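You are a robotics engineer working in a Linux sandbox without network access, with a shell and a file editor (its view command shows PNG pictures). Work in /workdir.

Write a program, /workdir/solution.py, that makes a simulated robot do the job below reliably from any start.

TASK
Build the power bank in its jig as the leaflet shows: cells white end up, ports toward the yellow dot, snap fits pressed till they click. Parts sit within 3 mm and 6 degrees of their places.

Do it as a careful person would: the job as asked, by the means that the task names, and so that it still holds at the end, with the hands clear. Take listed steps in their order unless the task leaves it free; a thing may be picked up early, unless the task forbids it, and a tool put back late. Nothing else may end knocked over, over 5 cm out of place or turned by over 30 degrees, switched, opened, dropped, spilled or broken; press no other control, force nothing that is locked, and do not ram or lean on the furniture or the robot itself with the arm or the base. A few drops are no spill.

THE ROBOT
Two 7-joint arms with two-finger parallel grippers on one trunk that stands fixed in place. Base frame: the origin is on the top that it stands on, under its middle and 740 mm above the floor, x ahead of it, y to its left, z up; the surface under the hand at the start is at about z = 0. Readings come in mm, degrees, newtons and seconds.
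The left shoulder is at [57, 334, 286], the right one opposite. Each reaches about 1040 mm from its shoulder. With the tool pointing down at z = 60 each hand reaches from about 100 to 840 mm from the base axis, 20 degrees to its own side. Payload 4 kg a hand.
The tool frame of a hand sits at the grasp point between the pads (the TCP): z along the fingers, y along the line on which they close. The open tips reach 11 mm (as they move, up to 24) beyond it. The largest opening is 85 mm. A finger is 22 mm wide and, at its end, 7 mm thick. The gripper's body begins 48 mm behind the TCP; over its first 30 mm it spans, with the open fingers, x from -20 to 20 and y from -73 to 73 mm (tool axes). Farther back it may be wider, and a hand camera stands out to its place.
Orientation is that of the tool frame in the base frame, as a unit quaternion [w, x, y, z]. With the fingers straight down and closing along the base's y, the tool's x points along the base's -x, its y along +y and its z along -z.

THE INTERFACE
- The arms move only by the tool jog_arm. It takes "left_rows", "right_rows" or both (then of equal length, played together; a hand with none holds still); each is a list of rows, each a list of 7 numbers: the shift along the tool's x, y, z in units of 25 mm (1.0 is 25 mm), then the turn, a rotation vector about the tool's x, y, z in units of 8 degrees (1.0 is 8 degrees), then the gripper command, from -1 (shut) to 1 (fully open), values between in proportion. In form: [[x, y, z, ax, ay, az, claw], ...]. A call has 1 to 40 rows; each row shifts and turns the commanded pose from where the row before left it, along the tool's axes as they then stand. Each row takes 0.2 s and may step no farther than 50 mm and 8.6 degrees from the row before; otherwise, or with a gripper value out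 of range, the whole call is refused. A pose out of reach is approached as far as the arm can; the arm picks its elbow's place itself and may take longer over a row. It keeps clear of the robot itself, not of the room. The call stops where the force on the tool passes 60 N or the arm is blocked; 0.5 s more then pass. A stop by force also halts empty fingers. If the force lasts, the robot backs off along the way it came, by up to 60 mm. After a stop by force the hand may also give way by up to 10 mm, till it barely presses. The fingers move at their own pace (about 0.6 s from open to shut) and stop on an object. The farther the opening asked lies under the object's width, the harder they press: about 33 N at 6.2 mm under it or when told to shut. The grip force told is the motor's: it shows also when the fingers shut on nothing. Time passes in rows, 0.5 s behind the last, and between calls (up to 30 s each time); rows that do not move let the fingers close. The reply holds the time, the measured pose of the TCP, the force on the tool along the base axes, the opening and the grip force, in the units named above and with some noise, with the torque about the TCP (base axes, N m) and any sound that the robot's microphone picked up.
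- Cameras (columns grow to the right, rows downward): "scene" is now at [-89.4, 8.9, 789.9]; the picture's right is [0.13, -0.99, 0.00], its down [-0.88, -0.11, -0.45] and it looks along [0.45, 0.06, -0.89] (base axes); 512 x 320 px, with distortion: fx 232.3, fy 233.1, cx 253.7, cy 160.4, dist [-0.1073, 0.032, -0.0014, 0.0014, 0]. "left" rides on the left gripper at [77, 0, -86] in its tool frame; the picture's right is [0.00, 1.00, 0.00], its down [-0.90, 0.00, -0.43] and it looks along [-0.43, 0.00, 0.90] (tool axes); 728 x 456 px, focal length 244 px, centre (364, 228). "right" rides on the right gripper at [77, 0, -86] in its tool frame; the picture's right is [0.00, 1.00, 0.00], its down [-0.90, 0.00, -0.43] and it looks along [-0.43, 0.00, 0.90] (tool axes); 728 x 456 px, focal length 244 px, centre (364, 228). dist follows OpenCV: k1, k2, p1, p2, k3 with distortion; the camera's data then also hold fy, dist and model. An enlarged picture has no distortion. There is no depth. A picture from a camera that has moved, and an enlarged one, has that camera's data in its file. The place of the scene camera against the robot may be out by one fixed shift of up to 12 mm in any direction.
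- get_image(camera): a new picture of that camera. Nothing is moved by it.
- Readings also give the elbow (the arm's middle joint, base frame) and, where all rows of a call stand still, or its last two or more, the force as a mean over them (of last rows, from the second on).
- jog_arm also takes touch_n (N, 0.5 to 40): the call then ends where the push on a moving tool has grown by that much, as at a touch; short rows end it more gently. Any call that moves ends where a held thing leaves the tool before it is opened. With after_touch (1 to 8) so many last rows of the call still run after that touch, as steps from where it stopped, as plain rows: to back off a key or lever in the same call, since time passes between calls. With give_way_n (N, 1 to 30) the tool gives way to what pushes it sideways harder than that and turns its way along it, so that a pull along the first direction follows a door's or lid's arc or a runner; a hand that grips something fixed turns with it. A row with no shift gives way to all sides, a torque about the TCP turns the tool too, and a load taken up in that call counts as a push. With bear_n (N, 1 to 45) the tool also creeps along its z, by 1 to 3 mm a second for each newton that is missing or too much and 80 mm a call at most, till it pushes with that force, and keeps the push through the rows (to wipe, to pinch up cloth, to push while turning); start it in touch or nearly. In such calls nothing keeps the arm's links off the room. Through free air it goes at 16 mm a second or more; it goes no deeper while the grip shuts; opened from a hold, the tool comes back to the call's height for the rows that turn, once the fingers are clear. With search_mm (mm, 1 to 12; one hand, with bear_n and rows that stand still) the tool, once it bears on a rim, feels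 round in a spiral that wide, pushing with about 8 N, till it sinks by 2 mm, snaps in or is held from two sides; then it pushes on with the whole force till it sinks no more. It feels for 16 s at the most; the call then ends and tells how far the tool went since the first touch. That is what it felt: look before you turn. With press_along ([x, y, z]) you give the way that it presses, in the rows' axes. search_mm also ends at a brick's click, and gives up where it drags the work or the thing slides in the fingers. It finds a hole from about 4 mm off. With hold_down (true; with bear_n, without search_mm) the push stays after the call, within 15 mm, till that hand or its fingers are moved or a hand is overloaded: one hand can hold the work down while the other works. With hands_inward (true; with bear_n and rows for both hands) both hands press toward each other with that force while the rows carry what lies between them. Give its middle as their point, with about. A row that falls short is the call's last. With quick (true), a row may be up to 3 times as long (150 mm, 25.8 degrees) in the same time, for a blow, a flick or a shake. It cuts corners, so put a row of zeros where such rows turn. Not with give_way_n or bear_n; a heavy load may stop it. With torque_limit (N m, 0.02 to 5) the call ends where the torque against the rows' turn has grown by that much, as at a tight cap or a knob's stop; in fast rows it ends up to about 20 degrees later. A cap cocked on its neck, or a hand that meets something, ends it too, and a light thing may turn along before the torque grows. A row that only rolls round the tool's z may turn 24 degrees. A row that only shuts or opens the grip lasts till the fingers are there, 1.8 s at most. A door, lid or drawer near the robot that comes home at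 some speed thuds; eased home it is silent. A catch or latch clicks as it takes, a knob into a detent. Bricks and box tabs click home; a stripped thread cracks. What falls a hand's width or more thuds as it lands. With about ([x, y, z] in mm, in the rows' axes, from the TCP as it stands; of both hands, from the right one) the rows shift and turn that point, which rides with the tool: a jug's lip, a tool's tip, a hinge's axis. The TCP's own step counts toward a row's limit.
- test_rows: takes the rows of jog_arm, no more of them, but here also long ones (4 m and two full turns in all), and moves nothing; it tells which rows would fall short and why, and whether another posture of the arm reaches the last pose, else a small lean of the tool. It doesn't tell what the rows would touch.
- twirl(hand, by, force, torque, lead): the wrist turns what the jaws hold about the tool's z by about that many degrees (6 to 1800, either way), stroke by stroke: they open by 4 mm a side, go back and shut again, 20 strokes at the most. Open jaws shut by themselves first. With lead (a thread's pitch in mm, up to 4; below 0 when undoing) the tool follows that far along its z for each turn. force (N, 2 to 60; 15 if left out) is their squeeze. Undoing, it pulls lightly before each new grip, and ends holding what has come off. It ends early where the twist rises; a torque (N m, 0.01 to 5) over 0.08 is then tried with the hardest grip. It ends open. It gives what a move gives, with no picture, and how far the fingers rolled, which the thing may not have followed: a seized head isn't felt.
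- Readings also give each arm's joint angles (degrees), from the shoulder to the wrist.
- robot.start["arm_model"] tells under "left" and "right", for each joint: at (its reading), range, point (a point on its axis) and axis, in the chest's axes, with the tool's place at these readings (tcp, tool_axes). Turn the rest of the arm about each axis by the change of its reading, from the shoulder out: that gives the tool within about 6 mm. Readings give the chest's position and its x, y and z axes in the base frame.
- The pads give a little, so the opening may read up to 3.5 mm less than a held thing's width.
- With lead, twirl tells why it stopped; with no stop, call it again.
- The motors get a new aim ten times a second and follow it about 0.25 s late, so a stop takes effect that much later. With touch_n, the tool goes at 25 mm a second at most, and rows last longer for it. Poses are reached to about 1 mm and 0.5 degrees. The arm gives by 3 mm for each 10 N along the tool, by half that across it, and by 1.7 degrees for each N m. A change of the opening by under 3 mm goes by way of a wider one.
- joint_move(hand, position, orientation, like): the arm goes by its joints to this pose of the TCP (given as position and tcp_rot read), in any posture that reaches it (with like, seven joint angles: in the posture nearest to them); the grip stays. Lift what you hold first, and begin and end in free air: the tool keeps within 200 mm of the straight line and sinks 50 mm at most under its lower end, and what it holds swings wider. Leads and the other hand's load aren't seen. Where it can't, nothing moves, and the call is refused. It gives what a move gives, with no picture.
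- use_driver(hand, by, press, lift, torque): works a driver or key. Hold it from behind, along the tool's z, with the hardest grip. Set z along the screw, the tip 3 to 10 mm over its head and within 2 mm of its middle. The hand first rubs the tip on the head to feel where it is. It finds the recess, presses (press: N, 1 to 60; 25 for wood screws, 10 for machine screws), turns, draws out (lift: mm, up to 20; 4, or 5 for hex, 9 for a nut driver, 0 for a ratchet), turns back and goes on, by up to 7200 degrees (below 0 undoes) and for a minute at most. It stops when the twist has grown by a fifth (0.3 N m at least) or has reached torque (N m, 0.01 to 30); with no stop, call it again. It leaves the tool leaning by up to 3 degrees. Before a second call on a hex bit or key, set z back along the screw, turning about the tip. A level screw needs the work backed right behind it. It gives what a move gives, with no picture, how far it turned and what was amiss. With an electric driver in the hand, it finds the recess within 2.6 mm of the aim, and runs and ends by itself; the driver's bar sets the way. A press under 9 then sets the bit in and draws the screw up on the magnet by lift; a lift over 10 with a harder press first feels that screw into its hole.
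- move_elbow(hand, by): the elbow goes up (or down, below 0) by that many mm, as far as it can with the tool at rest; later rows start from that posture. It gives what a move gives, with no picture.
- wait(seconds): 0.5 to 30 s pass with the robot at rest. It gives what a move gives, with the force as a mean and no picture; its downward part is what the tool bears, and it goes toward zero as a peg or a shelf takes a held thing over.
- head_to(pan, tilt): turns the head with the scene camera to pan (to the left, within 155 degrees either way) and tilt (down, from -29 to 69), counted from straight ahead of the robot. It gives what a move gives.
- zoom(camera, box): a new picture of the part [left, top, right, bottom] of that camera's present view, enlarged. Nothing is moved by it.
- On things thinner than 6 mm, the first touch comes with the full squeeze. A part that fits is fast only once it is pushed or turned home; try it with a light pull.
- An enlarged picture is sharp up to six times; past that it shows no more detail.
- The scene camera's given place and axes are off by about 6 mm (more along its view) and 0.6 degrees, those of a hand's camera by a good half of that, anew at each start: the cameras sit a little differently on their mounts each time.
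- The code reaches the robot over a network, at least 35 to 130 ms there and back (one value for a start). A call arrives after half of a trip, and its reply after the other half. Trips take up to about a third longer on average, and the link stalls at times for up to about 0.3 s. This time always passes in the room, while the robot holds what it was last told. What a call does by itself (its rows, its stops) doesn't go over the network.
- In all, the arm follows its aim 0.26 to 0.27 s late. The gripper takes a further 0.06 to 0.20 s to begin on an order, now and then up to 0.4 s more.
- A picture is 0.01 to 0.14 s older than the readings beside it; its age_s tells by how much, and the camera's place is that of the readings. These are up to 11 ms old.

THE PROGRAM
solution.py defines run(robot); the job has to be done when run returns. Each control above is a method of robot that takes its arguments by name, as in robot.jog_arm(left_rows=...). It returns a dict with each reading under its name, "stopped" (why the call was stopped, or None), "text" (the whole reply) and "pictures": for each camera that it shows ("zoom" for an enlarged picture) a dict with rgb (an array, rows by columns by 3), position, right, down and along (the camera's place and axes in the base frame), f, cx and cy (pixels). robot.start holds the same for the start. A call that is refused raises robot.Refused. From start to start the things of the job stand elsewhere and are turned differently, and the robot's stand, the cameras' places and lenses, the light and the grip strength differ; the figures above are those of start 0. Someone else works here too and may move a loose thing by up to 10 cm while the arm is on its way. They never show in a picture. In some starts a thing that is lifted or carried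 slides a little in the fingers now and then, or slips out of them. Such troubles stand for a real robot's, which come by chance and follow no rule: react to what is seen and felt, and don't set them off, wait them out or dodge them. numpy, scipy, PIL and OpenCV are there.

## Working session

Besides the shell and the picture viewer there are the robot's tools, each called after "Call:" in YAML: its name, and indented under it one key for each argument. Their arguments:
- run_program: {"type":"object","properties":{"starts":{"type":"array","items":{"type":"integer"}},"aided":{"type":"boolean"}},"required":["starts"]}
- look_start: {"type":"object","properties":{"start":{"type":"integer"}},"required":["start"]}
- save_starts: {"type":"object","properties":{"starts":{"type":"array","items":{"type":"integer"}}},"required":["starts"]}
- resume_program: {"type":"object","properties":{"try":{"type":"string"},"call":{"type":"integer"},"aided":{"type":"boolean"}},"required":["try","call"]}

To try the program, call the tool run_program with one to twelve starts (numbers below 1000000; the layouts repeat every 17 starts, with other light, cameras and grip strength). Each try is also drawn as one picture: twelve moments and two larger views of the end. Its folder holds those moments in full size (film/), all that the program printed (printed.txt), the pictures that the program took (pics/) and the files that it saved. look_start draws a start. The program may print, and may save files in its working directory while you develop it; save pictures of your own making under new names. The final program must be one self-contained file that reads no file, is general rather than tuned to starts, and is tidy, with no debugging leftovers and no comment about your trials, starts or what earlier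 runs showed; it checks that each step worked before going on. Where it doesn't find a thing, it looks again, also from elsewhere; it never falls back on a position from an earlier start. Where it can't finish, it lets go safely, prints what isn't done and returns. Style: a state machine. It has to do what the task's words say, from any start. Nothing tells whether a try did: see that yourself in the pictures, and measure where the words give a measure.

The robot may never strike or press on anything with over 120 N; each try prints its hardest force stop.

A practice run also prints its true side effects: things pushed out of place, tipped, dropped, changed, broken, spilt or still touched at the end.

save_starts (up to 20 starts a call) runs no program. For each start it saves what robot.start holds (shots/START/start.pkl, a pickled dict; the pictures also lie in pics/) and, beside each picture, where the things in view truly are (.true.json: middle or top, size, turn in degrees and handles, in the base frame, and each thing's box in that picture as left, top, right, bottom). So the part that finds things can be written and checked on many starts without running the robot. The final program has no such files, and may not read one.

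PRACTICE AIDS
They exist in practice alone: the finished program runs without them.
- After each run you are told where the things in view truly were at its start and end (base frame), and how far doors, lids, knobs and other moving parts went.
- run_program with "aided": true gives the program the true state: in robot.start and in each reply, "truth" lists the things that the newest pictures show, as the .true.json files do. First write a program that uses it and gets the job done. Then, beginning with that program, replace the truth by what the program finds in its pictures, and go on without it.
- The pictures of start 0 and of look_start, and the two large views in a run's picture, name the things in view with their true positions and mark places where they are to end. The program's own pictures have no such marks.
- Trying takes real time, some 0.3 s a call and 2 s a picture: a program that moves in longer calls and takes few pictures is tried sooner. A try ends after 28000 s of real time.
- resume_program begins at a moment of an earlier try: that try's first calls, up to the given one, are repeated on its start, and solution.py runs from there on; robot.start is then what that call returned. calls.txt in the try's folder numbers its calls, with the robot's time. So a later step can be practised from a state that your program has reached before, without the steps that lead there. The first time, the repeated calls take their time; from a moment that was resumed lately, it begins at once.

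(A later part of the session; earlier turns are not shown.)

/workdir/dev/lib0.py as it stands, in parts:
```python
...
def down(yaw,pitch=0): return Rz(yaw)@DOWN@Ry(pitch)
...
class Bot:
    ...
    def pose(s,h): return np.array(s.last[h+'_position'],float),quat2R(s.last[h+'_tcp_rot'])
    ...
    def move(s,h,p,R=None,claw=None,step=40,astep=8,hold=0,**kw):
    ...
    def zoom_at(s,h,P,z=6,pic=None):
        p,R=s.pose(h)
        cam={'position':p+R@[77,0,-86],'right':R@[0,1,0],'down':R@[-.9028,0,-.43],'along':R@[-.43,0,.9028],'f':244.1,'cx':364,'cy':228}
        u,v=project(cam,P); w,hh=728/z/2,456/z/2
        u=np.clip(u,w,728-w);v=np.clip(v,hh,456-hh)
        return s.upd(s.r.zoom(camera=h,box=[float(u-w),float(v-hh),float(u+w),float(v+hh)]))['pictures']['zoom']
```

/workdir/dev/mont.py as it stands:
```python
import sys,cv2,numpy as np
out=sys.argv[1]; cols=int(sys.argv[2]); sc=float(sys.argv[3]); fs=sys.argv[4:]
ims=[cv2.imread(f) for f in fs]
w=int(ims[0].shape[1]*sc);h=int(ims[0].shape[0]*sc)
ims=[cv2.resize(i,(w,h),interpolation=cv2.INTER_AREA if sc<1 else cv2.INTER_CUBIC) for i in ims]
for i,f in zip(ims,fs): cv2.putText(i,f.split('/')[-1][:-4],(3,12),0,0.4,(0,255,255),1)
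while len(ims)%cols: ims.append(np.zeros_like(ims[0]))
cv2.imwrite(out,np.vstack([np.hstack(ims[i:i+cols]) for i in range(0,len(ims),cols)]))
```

View /tmp/m.png

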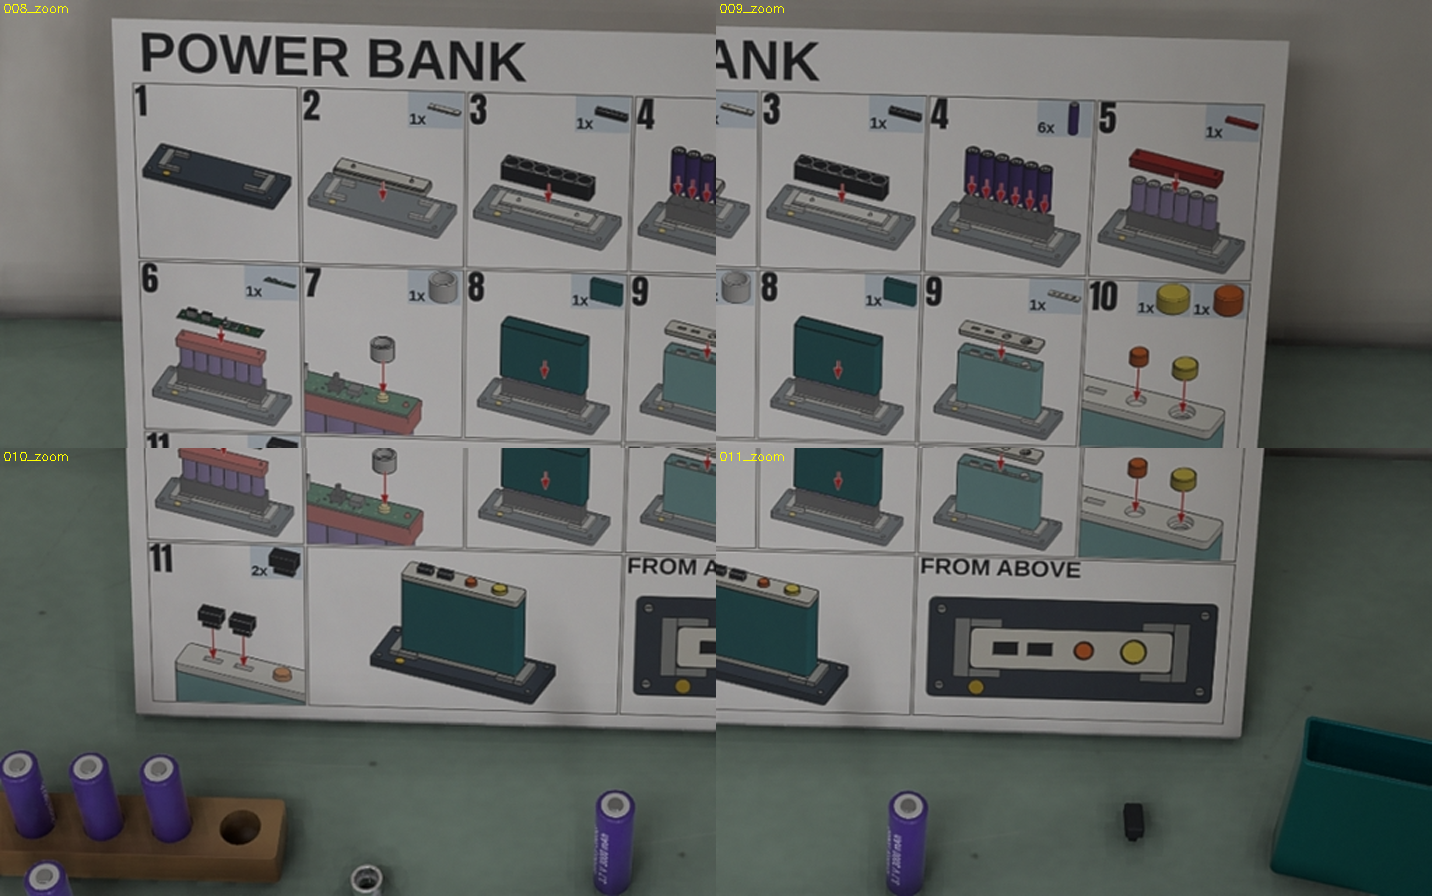

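```bash
cd /workdir; cat > dev/layouts.py <<'EOF'
import json,cv2,numpy as np,pickle
cols={'purple cell':(200,0,120),'red cell holder':(0,0,220),'white bottom cap':(160,160,160),'black cell holder':(0,0,0),'charge board':(0,140,0),'torch reflector':(100,100,100),'teal sleeve':(140,140,0),'white top cap':(200,160,255),'orange button':(0,120,255),'yellow torch lens':(0,220,220),'dust stopper':(0,0,0)}
ims=[]
for s in range(17):
    T={}
    for c in ('scene','left','right'):
        for t in json.load(open(f'shots/{s}/pics/000_{c}.true.json'))['things']: T[(t['name'],tuple(t['centre']))]=t
    im=np.full((260,400,3),255,np.uint8)
    f=lambda x,y:(int(200-y/3),int(240-x/3))
    for t in T.values():
        x,y,z=t['centre'];a=np.radians(t['yaw']);l,w,_=t['size']
        u=np.array([np.cos(a),np.sin(a)]);v=np.array([-u[1],u[0]])
        P=[f(*(np.array([x,y])+i*l/2*u+j*w/2*v)) for i,j in((1,1),(1,-1),(-1,-1),(-1,1))]
        cv2.fillPoly(im,[np.array(P)],cols.get(t['name'],(255,0,0)))
    cv2.circle(im,f(0,0),4,(0,0,0));cv2.putText(im,str(s),(5,15),0,.5,(0,0,0));cv2.rectangle(im,(0,0),(399,259),(0,0,0))
    ims.append(im)
    st=pickle.load(open(f'shots/{s}/start.pkl','rb'))
    print(s,len(T),[ (t['name'],t['centre'],t['tilt']) for t in T.values() if t['tilt'] or t['name']=='dust stopper' or t['name'] not in cols], st['left_position'],st['right_position'])
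while len(ims)%4: ims.append(ims[0]*0)
cv2.imwrite('/tmp/m.png',np.vstack([np.hstack(ims[i:i+4]) for i in range(0,len(ims),4)]))
EOF
python3 dev/layouts.py; python3 dev/mont.py /tmp/m2.png 3 1 $(for i in 2 3 4 5 6 7 8 9 10 11 12 13; do echo shots/$i/pics/000_scene.png; done)
```

```text
0 16 [('dust stopper', [383.0, -251.0, 7.0], 0)] [471.1, 271.3, 337.2] [442.2, -126.0, 294.5]
1 16 [('dust stopper', [329.0, 9.0, 7.0], 0)] [445.6, 311.3, 259.4] [374.8, -32.7, 324.9]
2 16 [('dust stopper', [208.0, -109.0, 10.0], 0), ('dust stopper', [382.0, 13.0, 5.0], 90)] [457.3, 293.6, 268.1] [371.2, -61.2, 307.5]
3 16 [('charge board', [195.0, -55.0, 13.0], 6), ('dust stopper', [456.0, -2.0, 7.0], 0)] [457.4, 526.1, 336.2] [376.1, 5.4, 253.1]
4 16 [('charge board', [356.0, -272.0, 15.0], 8), ('dust stopper', [561.0, -310.0, 7.0], 0)] [534.6, 97.2, 246.6] [467.9, -276.5, 342.0]
5 16 [('dust stopper', [494.0, 40.0, 7.0], 0), ('power bank leaflet', [634.0, 30.0, 133.0], 0)] [550.6, 440.2, 250.5] [447.3, -107.0, 289.6]
6 16 [('dust stopper', [337.0, -162.0, 7.0], 0), ('dust stopper', [429.0, -437.0, 7.0], 0)] [447.5, 106.6, 316.2] [471.6, -379.9, 249.3]
7 16 [('charge board', [240.0, -292.0, 10.0], 3), ('dust stopper', [368.0, -248.0, 7.0], 0)] [445.9, 111.7, 278.3] [472.2, -269.0, 295.2]
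8 16 [('power bank leaflet', [604.0, -40.0, 133.0], 0)] [497.0, 219.2, 247.1] [499.8, -213.8, 245.1]
9 16 [('dust stopper', [461.0, 24.0, 7.0], 0), ('dust stopper', [252.0, 199.0, 7.0], 0)] [416.8, 587.6, 340.0] [376.4, 2.0, 317.6]
10 15 [('dust stopper', [329.0, -194.0, 5.0], 90), ('power bank leaflet', [630.0, -121.0, 133.0], 0)] [542.7, -24.4, 316.4] [515.8, -466.3, 283.3]
11 16 [('dust stopper', [316.0, -393.0, 7.0], 0)] [371.6, -57.3, 269.8] [352.0, -515.9, 342.2]
12 15 [('dust stopper', [322.0, -303.0, 7.0], 0), ('power bank leaflet', [534.0, 30.0, 133.0], 0)] [479.4, 368.6, 271.7] [441.3, -129.2, 274.7]
13 16 [('dust stopper', [432.0, 108.0, 7.0], 0), ('dust stopper', [309.0, 60.0, 7.0], 0)] [382.6, 255.3, 346.0] [439.3, -135.7, 283.9]
14 16 [('charge board', [333.0, -363.0, 13.0], 6), ('dust stopper', [474.0, -286.0, 7.0], 0), ('power bank leaflet', [618.0, -125.0, 133.0], 0)] [539.3, 67.2, 293.0] [435.0, -412.5, 320.4]
15 16 [('dust stopper', [416.0, -168.0, 7.0], 0), ('dust stopper', [405.0, 161.0, 7.0], 0), ('power bank leaflet', [634.0, 30.0, 133.0], 0)] [457.9, 355.0, 275.6] [451.1, -88.4, 312.9]
16 16 [('dust stopper', [276.0, 53.0, 7.0], 0), ('power bank leaflet', [629.0, 45.0, 133.0], 0)] [432.4, 156.5, 269.3] [432.7, -155.3, 338.7]
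```

View /tmp/m.png

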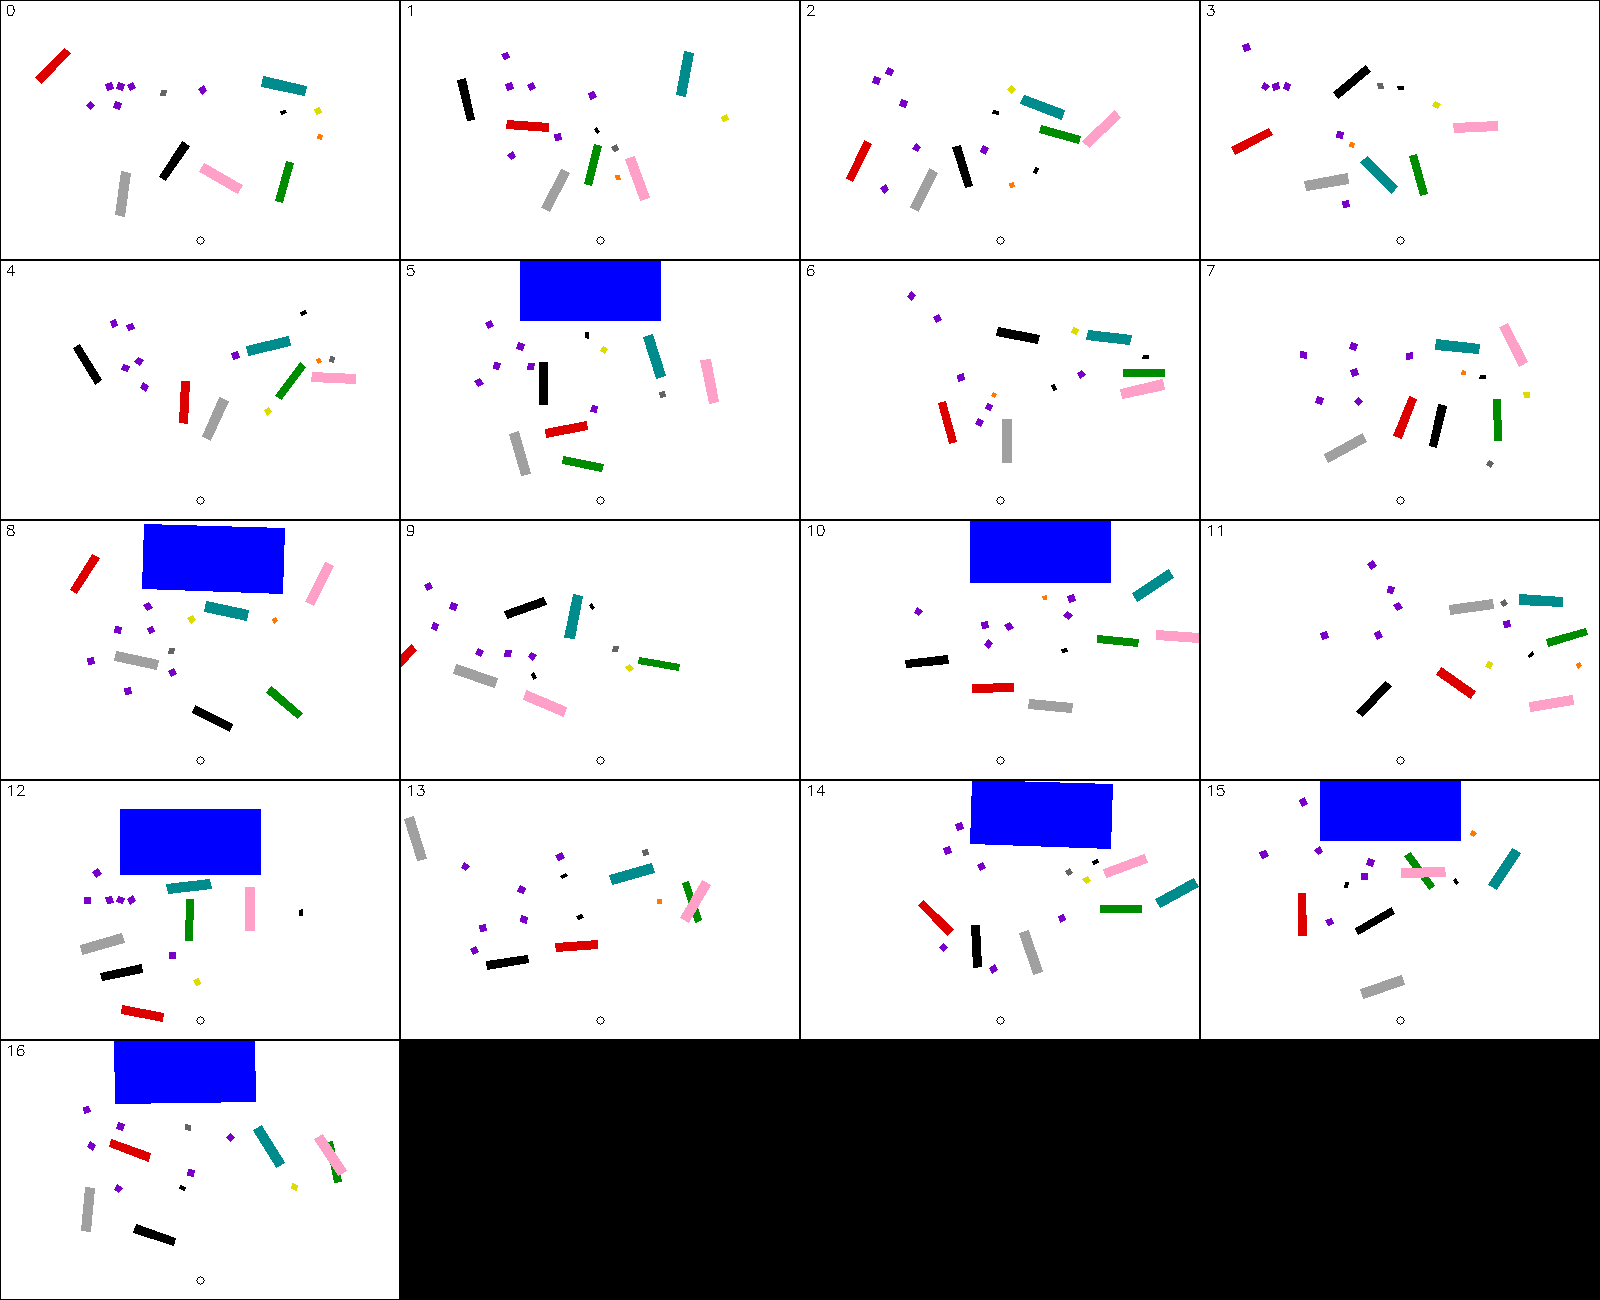

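View /tmp/m2.png

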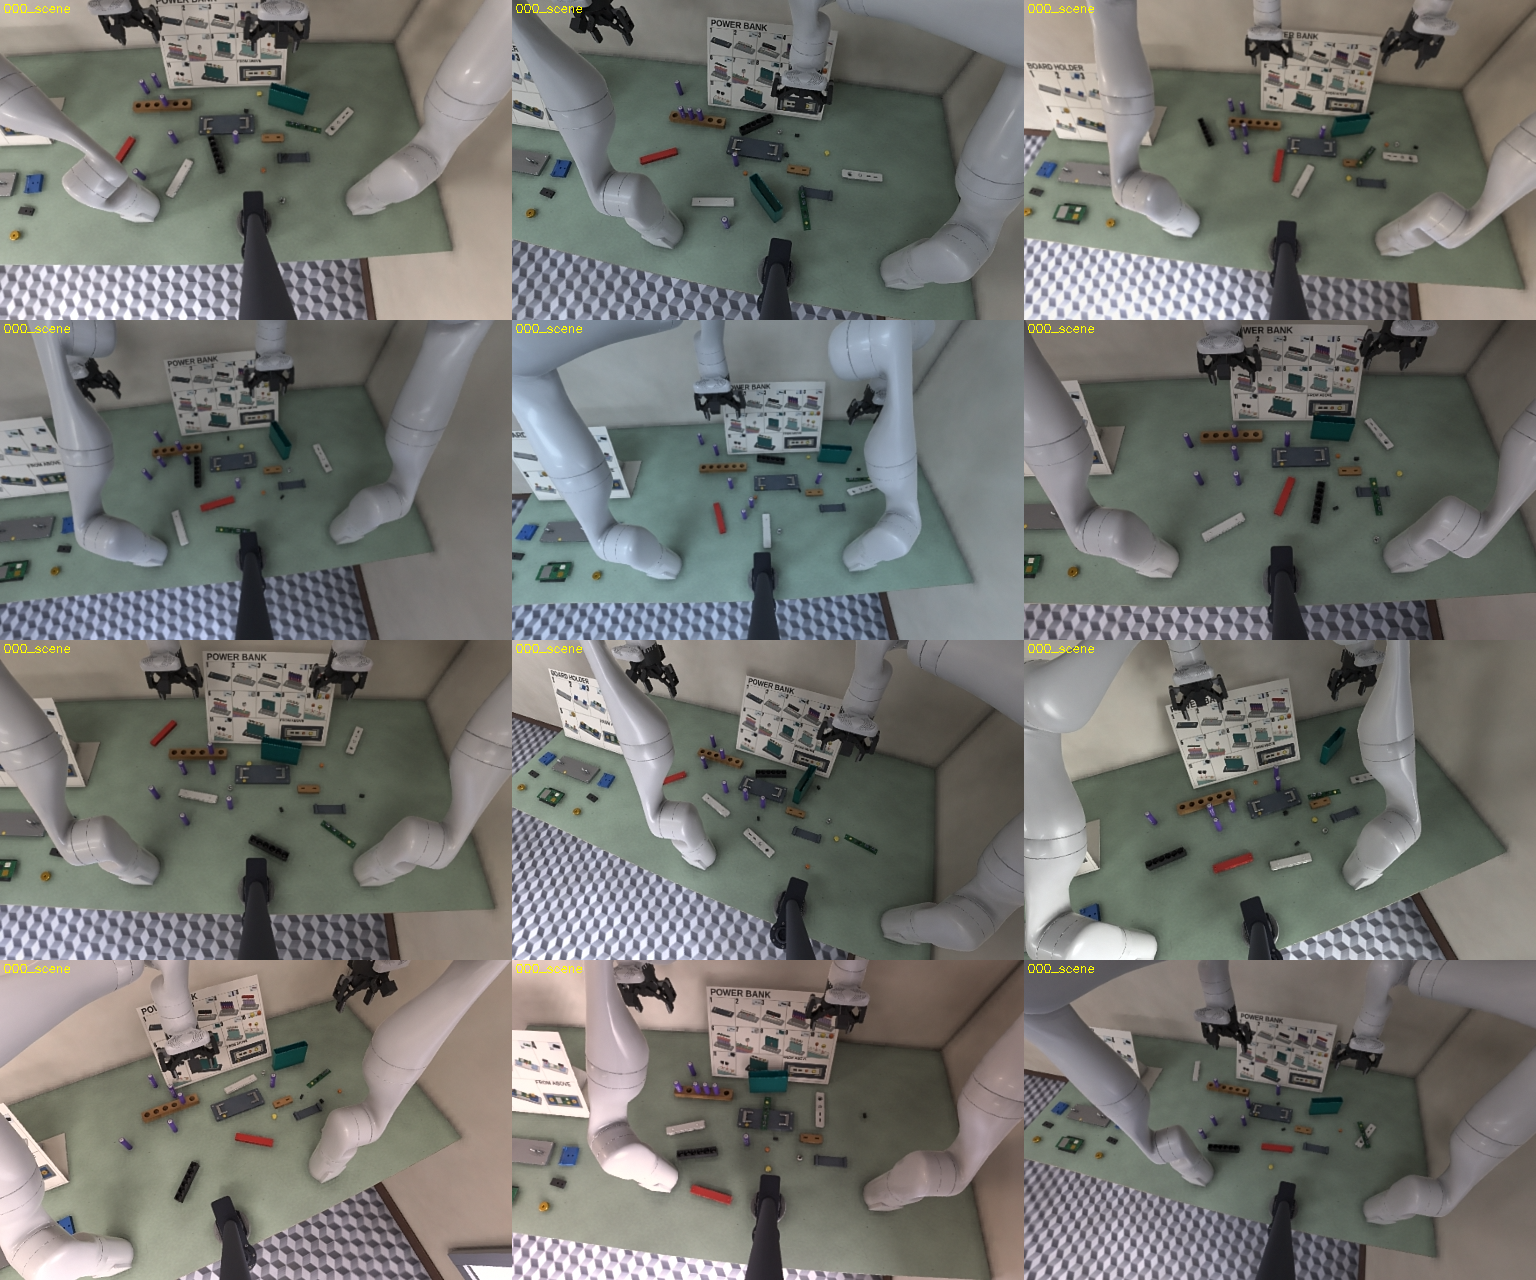

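```bash
cd /workdir; cat > dev/tr.py <<'EOF'
import json
def truth(s):
    T={}
    for c in ('scene','left','right'):
        for t in json.load(open(f'/workdir/shots/{s}/pics/000_{c}.true.json'))['things']: T[(t['name'],tuple(t['centre']))]=t
    return list(T.values())
EOF
python3 -c "
import sys;sys.path.insert(0,'dev')
from tr import truth
import collections
for s in range(17):
    for t in truth(s):
        if t['foot_top_z'][0] not in (0,) and not (t['name']=='purple cell' and t['foot_top_z'][0]==4) or t['tilt']: print(s,t['name'],t['centre'],t['size'],t['yaw'],t['tilt'],t['foot_top_z'])
print([ (s,t['centre'][:2],t['yaw'],t['size']) for s in range(17) for t in truth(s) if 'leaf' in t['name']])
for n in ('white bottom cap','black cell holder','red cell holder','charge board','teal sleeve','white top cap'):
    print(n,[(int(t['centre'][0]),int(t['centre'][1]),int(t['yaw'])) for s in range(17) for t in truth(s) if t['name']==n])
"
cat > dev/e2.py <<'EOF'
def look(b,h,P,yaw,dist,z,elev=90):
    # camera looks at P from elevation elev
    R=down(yaw,25.5-(90-elev))
    al=R@[-.43,0,.9028]
    c=np.array(P,float)-al*dist
    b.move(h,c-R@[77,0,-86],R)
    return b.zoom_at(h,P,z)
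def run(robot):
    b=Bot(robot)
    for t in robot.start['truth']:
        if t['name'] in('purple cell',): continue
        P=np.array(t['centre']); h='left' if P[1]>0 else 'right'
        o='right' if h=='left' else 'left'
        if abs(b.pose(o)[0][1])<300: b.move(o,[400,350 if o=='left' else -350,300],down(0))
        yaw=(t['yaw']+90+ (20 if h=='left' else 160))%180-(20 if h=='left' else 160)
        big=t['size'][0]>50
        for el in (90,50):
            R=down(yaw,25.5-(90-el)); 
            look(b,h,P,yaw,260 if el==90 else 280,(4 if t['size'][2]<50 else 3) if big else 6,el)
        print(t['name'],yaw,b.last['time'])
EOF
cat dev/lib0.py dev/e2.py > solution.py
```

```text
2 dust stopper [208.0, -109.0, 10.0] [16.0, 9.0, 14.0] 157.0 0 [3.0, 17.0]
2 dust stopper [382.0, 13.0, 5.0] [16.0, 9.0, 14.0] -100.0 90 [0.0, 9.0]
3 charge board [195.0, -55.0, 13.0] [122.0, 21.0, 13.0] -164.0 6 [0.0, 27.0]
4 charge board [356.0, -272.0, 15.0] [122.0, 21.0, 13.0] 143.0 8 [0.0, 31.0]
7 charge board [240.0, -292.0, 10.0] [122.0, 21.0, 13.0] 1.0 3 [0.0, 19.0]
10 dust stopper [329.0, -194.0, 5.0] [16.0, 9.0, 14.0] 103.0 90 [0.0, 9.0]
12 charge board [300.0, 32.0, 19.0] [122.0, 21.0, 13.0] -2.0 0 [12.0, 25.0]
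13 charge board [355.0, -276.0, 17.0] [122.0, 21.0, 13.0] 19.0 0 [10.0, 23.0]
14 charge board [333.0, -363.0, 13.0] [122.0, 21.0, 13.0] -91.0 6 [0.0, 26.0]
15 charge board [447.0, -59.0, 17.0] [122.0, 21.0, 13.0] -143.0 0 [10.0, 23.0]
16 charge board [354.0, -401.0, 17.0] [122.0, 21.0, 13.0] -168.0 0 [10.0, 23.0]
[(5, [634.0, 30.0], -90.0, [420.0, 193.0, 265.0]), (8, [604.0, -40.0], -92.0, [420.0, 193.0, 265.0]), (10, [630.0, -121.0], -90.0, [420.0, 193.0, 265.0]), (12, [534.0, 30.0], -90.0, [420.0, 193.0, 265.0]), (14, [618.0, -125.0], -92.0, [420.0, 193.0, 265.0]), (15, [634.0, 30.0], -90.0, [420.0, 193.0, 265.0]), (16, [629.0, 45.0], -89.0, [420.0, 193.0, 265.0])]
white bottom cap [(138, 230, -8), (149, 133, -28), (149, 228, 153), (173, 220, -80), (243, -46, -24), (139, 240, -164), (177, -21, 0), (155, 163, -61), (299, 191, 78), (251, 373, -109), (162, -151, -96), (459, -214, -82), (228, 293, 107), (544, 554, -163), (202, -94, 19), (98, 52, 109), (211, 336, 174)]
black cell holder [(236, 77, 146), (421, 401, 13), (221, 112, 17), (474, 144, 129), (407, 338, -148), (350, 170, -180), (493, -54, -101), (222, -113, -13), (125, -37, 63), (456, 223, -70), (295, 219, 96), (183, 78, 136), (142, 235, 102), (173, 277, -81), (221, 70, -177), (297, 75, -60), (134, 136, -109)]
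red cell holder [(523, 441, -44), (342, 217, 85), (236, 424, -26), (296, 444, 118), (293, 46, 177), (211, 100, -79), (232, 158, -165), (247, -16, -22), (558, 346, -33), (294, 602, 134), (216, 21, 91), (231, -168, 55), (20, 172, -101), (222, 70, -85), (307, 193, -135), (317, 293, -179), (389, 210, 70)]
charge board [(175, -253, -16), (225, 21, -15), (316, -179, -106), (195, -55, -164), (356, -272, 143), (108, 52, 79), (382, -432, -90), (240, -292, 1), (172, -253, -130), (288, -178, 80), (356, -353, -96), (368, -500, 107), (300, 32, -2), (355, -276, 19), (333, -363, -91), (447, -59, -143), (354, -401, -168)]
teal sleeve [(461, -252, -103), (498, -255, 169), (398, -128, -111), (196, 62, -135), (462, -206, -76), (431, -163, 18), (487, -327, 83), (460, -173, -96), (447, -80, -102), (430, 79, -11), (523, -459, -57), (478, -423, -93), (401, 33, 97), (437, -96, -74), (381, -531, 118), (454, -313, 146), (400, -207, -149)]
white top cap [(184, -63, -120), (185, -113, 20), (332, -305, 134), (339, -227, 92), (366, -401, -92), (356, -329, -169), (332, -427, 103), (466, -340, -153), (528, -359, 153), (169, 165, -113), (370, -534, 86), (170, -455, -81), (334, -150, 0), (355, -287, 149), (462, -376, -70), (443, -70, -89), (375, -391, -146)]
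```

```bash
cd /workdir; cat > dev/e2.py <<'EOF'
def look(b,h,P,yaw,dist,z,elev=90):
    R=down(yaw,25.5-(90-elev))
    al=R@[-.43,0,.9028]
    c=np.array(P,float)-al*dist
    b.move(h,c-R@[77,0,-86],R)
    return b.zoom_at(h,P,z)
def run(robot):
    b=Bot(robot)
    L=[t for t in robot.start['truth'] if t['name']!='purple cell']+[robot.start['truth'][5]]
    for t in L:
        P=np.array(t['centre']); h='left' if P[1]>0 else 'right'
        o='right' if h=='left' else 'left'
        if abs(b.pose(o)[0][1])<300: b.move(o,[400,350 if o=='left' else -350,300],down(0))
        big=t['size'][0]>50
        yaw=(t['yaw']+90+ (20 if h=='left' else 160))%180-(20 if h=='left' else 160)
        if not big: yaw=0
        if t['name'][:3]=='red': yaw=46
        for el in (90,50):
            look(b,h,P,yaw,(280 if t['size'][2]>50 else 230) if el==90 else 280,(4.5 if t['size'][2]<50 else 3) if big else 6,el)
        print(t['name'],yaw,b.last['time'])
EOF
cat dev/lib0.py dev/e2.py > solution.py
```

```text
(no output)
```

Call:
run_program:
  starts: [0]
  aided: true

```text
start 0: the program ran to its end; ended at 62 s after 48 calls; force stops 0; side effects: none; picture: runs/005_start0/film.png
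truly, at the start (base frame, mm): purple cell middle [404.0, 247.0, 33.0], turned -111.0 degrees; purple cell middle [404.0, 328.0, 33.0], turned -48.0 degrees; purple cell middle [460.0, 272.0, 37.0], turned 16.0 degrees; purple cell middle [460.0, 239.0, 37.0], turned 69.0 degrees; purple cell middle [460.0, 206.0, 37.0], turned 122.0 degrees; purple cell middle [450.0, -8.0, 33.0], turned -141.0 degrees; red cell holder middle [523.0, 441.0, 9.0], turned -44.0 degrees; white bottom cap middle [138.0, 230.0, 7.0], turned -8.0 degrees; black cell holder middle [236.0, 77.0, 13.0], turned 146.0 degrees; charge board middle [175.0, -253.0, 7.0], turned -16.0 degrees; torch reflector middle [441.0, 110.0, 6.0], turned 176.0 degrees; teal sleeve middle [461.0, -252.0, 46.0], turned -103.0 degrees; white top cap middle [184.0, -63.0, 5.0], turned -120.0 degrees; orange button middle [309.0, -360.0, 5.0], turned 168.0 degrees; yellow torch lens middle [387.0, -353.0, 5.0], turned 113.0 degrees; dust stopper middle [383.0, -251.0, 7.0], turned -73.0 degrees
truly, at the end (base frame, mm): purple cell middle [404.0, 247.0, 33.0], turned -111.0 degrees; purple cell middle [404.0, 328.0, 33.0], turned -48.0 degrees; purple cell middle [460.0, 272.0, 37.0], turned 16.0 degrees; purple cell middle [460.0, 239.0, 37.0], turned 69.0 degrees; purple cell middle [460.0, 206.0, 37.0], turned 122.0 degrees; purple cell middle [450.0, -8.0, 33.0], turned -141.0 degrees; red cell holder middle [523.0, 441.0, 9.0], turned -44.0 degrees; white bottom cap middle [138.0, 230.0, 7.0], turned -8.0 degrees; black cell holder middle [236.0, 77.0, 13.0], turned 146.0 degrees; charge board middle [175.0, -253.0, 7.0], turned -16.0 degrees; torch reflector middle [441.0, 110.0, 6.0], turned 176.0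 degrees; teal sleeve middle [461.0, -252.0, 46.0], turned -103.0 degrees; white top cap middle [184.0, -63.0, 5.0], turned -120.0 degrees; yellow torch lens middle [387.0, -353.0, 5.0], turned 113.0 degrees; dust stopper middle [383.0, -251.0, 7.0], turned -73.0 degrees; dust stopper middle [482.0, -120.0, 7.0], turned -180.0 degrees
red cell holder 46 6.2
white bottom cap 82.0 9.9
black cell holder 56.0 14.3
charge board -106.0 22.6
torch reflector 0 31.0
teal sleeve -13.0 38.1
white top cap -30.0 42.1
orange button 0 47.8
yellow torch lens 0 52.9
dust stopper 0 57.6
purple cell 0 62.4
```

```bash
cd /workdir; F=($(ls runs/005_start0/pics/*zoom.png)); python3 dev/mont.py /tmp/m.png 2 1 ${F[@]:0:8};  python3 dev/mont.py /tmp/m2.png 4 0.55 ${F[@]:8:14}
```

```text
(no output)
```

View /tmp/m.png

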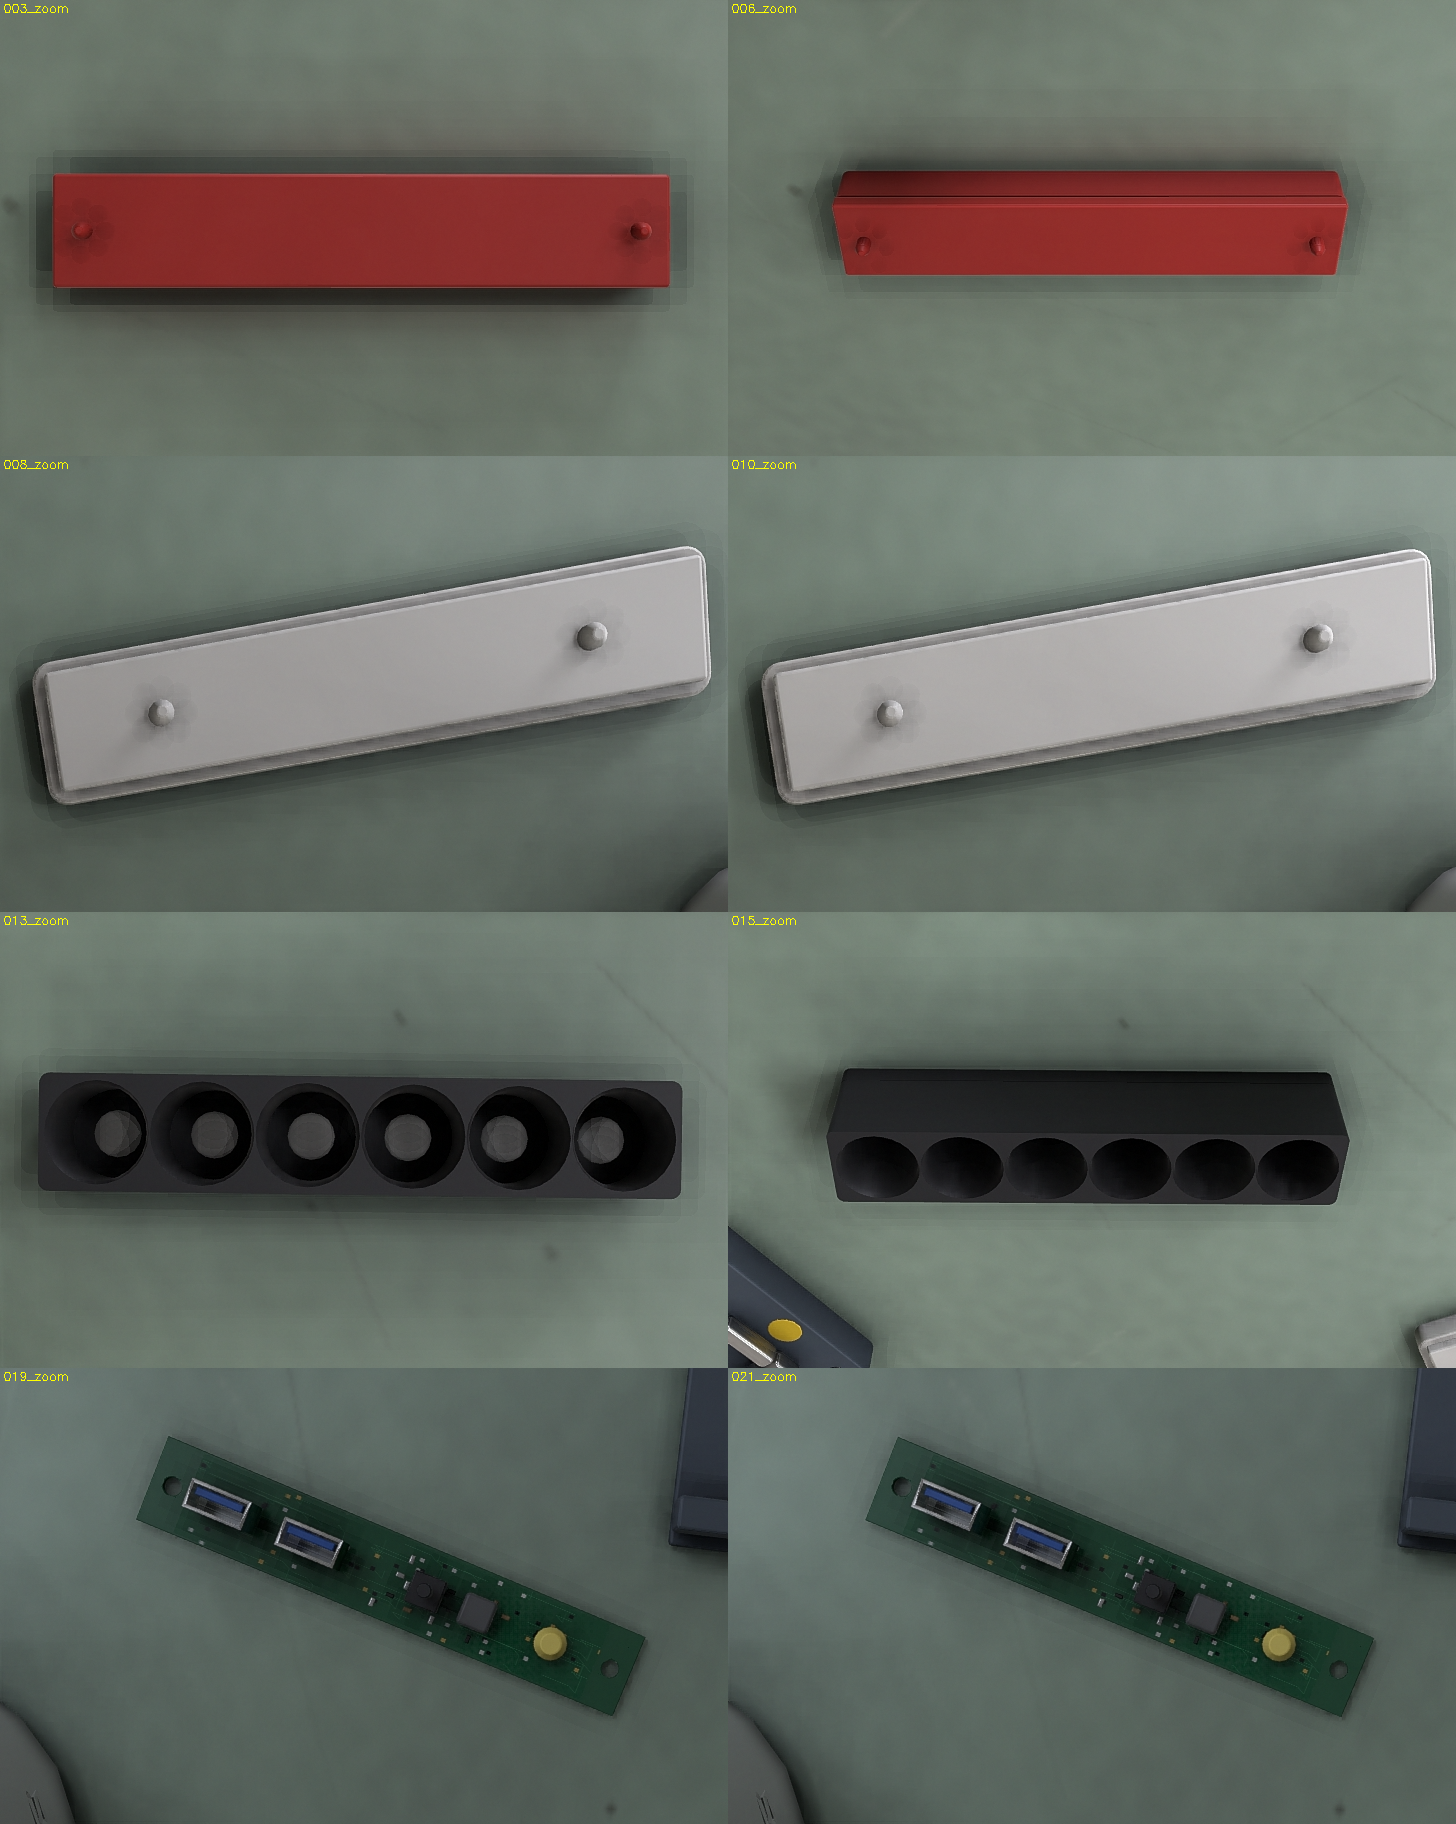

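View /tmp/m2.png

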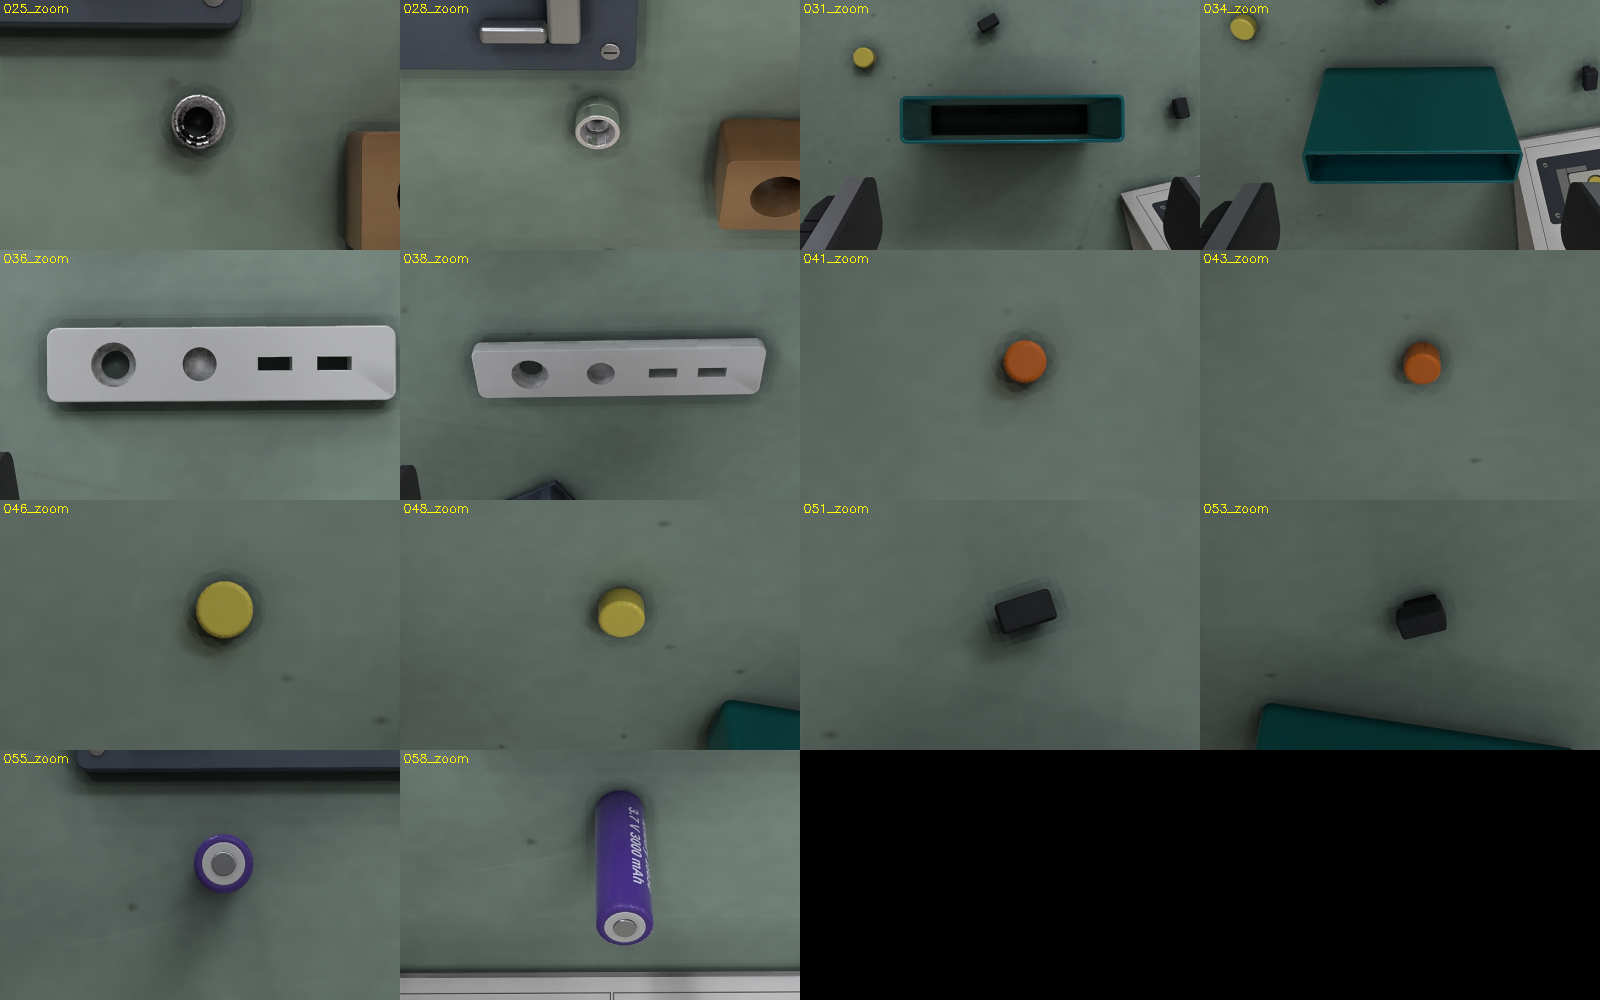

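```bash
cd /workdir; python3 -c "
import sys;sys.path.insert(0,'dev')
from lib0 import *
np.set_printoptions(precision=4,suppress=True)
A=[]
for s in range(17):
    st=pickle.load(open(f'shots/{s}/start.pkl','rb'))
    for h in ('left','right'):
        p=st['pictures'][h];am=st['arm_model'][h];R=np.array(am['tool_axes']).T
        t=np.array(st[h+'_position'])
        A.append([*(R.T@(p['position']-t)),*(R.T@p['along']),*(R.T@p['right']),p['f'],p['cx'],p['cy']])
    p=st['pictures']['scene'];print(s,p['f'],p['fy'],p['dist'],p['position'],st['head pan, tilt'],A[-1][9],A[-2][9],st['chest position'])
A=np.array(A);print(A.mean(0),A.std(0))
st=pickle.load(open(f'shots/0/start.pkl','rb'));p=st['pictures']['left']
for u,v in((199,97),(237,76)):
    d=p['along']+(u-364)/244.1*p['right']+(v-228)/244.1*p['down'];print(p['position']+d*(12-p['position'][2])/d[2])
"
cat > dev/e3.py <<'EOF'
def look(b,h,P,yaw,dist,z,elev=90):
    R=down(yaw,25.5-(90-elev))
    al=R@[-.43,0,.9028]
    c=np.array(P,float)-al*dist
    b.move(h,c-R@[77,0,-86],R)
    pic=b.zoom_at(h,P,z)
    print(h,yaw,dist,elev,np.round(b.pose(h)[0]-(c-R@[77,0,-86]),1),np.round(Rot.from_matrix(R.T@b.pose(h)[1]).as_rotvec(degrees=True),2))
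    return pic
def run(robot):
    b=Bot(robot)
    P=[352,30,12]; D=[]
    for h,sg in (('right',-1),('left',1)):
        o='right' if h=='left' else 'left'
        b.move(o,[400,-400*sg,300])
        for yaw,dist,el,z in ((0,260,90,3.5),(0,260,64.5,3.5),(0,260,40,3.5),(0,380,64.5,5),(45,260,64.5,2.6),(90,260,64.5,2.2),(90,260,90,2.2),(135,260,64.5,2.6),(170,260,75,3.5),(90,260,45,2.4),(0,260,75,3.5)):
            pic=look(b,h,P,yaw*sg,dist,z,el)
            D.append((h,pic,b.pose(h),b.last[h+'_joint angles']))
    pickle.dump(D,open('cal.pkl','wb'))
EOF
cat dev/lib0.py dev/e3.py > solution.py
```

```text
0 232.3 233.1 [-0.1073  0.032  -0.0014  0.0014  0.    ] [-89.4   8.9 789.9] [7.2, 63.1] 244.1 244.1 [-0.1, 0.1, 285.8]
1 216.1 216.9 [-0.1073  0.032  -0.0014  0.0014  0.    ] [-88.5  -5.1 790.4] [-4.1, 62.7] 244.1 244.1 [0.0, 0.0, 285.9]
2 264.4 265.3 [-0.1073  0.032  -0.0014  0.0014  0.    ] [-97.6  -2.3 783.3] [-2.1, 68.8] 244.1 244.1 [-0.1, -0.1, 285.6]
3 281.0 282.0 [-0.1073  0.032  -0.0014  0.0014  0.    ] [-86.9  12.9 792.7] [10.0, 60.9] 244.1 244.1 [-0.1, -0.1, 285.9]
4 246.2 247.1 [-0.1073  0.032  -0.0014  0.0014  0.    ] [-87.9   7.5 791. ] [5.9, 62.2] 244.1 244.1 [-0.1, -0.1, 285.7]
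5 230.6 231.3 [-0.1073  0.032  -0.0014  0.0014  0.    ] [-91.9  -7.8 787.9] [-6.5, 64.8] 244.1 244.1 [0.2, 0.1, 285.9]
6 220.6 221.3 [-0.1073  0.032  -0.0014  0.0014  0.    ] [-82.7  -3.3 795.6] [-2.4, 58.7] 244.1 244.1 [-0.1, -0.0, 285.7]
7 288.4 289.4 [-0.1073  0.032  -0.0014  0.0014  0.    ] [-89.2  -1.2 789.6] [-1.0, 63.3] 244.1 244.1 [0.1, 0.2, 285.9]
8 272.5 273.4 [-0.1073  0.032  -0.0014  0.0014  0.    ] [-90.7   1.  788.5] [0.8, 64.3] 244.1 244.1 [-0.0, -0.1, 285.9]
9 237.4 238.2 [-0.1073  0.032  -0.0014  0.0014  0.    ] [-89.5  25.1 793.3] [19.6, 60.5] 244.1 244.1 [0.1, -0.0, 286.0]
10 265.7 266.6 [-0.1073  0.032  -0.0014  0.0014  0.    ] [-86.5 -25.9 796.2] [-19.4, 58.3] 244.1 244.1 [0.1, 0.3, 285.8]
11 260.6 261.5 [-0.1073  0.032  -0.0014  0.0014  0.    ] [-93.  -29.4 791.7] [-23.7, 61.7] 244.1 244.1 [-0.1, -0.1, 285.7]
12 262.5 263.4 [-0.1073  0.032  -0.0014  0.0014  0.    ] [-92.9   5.9 787. ] [5.0, 65.6] 244.1 244.1 [0.0, -0.1, 285.9]
13 213.7 214.4 [-0.1073  0.032  -0.0014  0.0014  0.    ] [-87.3  15.3 792.7] [11.8, 60.9] 244.1 244.1 [0.0, -0.1, 285.8]
14 265.7 266.6 [-0.1073  0.032  -0.0014  0.0014  0.    ] [-85.2 -32.5 799.9] [-23.5, 55.7] 244.1 244.1 [-0.1, -0.0, 285.8]
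15 233.7 234.5 [-0.1073  0.032  -0.0014  0.0014  0.    ] [-86.5  10.1 792.7] [7.9, 61.0] 244.1 244.1 [-0.2, -0.1, 285.9]
16 266.5 267.4 [-0.1073  0.032  -0.0014  0.0014  0.    ] [-90.5  -0.5 788.6] [-0.4, 64.2] 244.1 244.1 [-0.0, -0.0, 285.7]
[ 76.7595  -0.1642 -86.0453  -0.4304  -0.0001   0.9026   0.0001   1.
   0.0002 244.1    364.     228.    ] [0.5114 0.4162 0.2616 0.0006 0.0008 0.0003 0.001  0.     0.0008 0.
 0.     0.    ]
[375.2282  25.948   12.    ]
[348.5345  88.275   12.    ]
```

```bash
cd /workdir; sed -i 's/P=\[352,30,12\]/P=[375,26,12]/' dev/e3.py; cat dev/lib0.py dev/e3.py > solution.py
```

```text
(no output)
```

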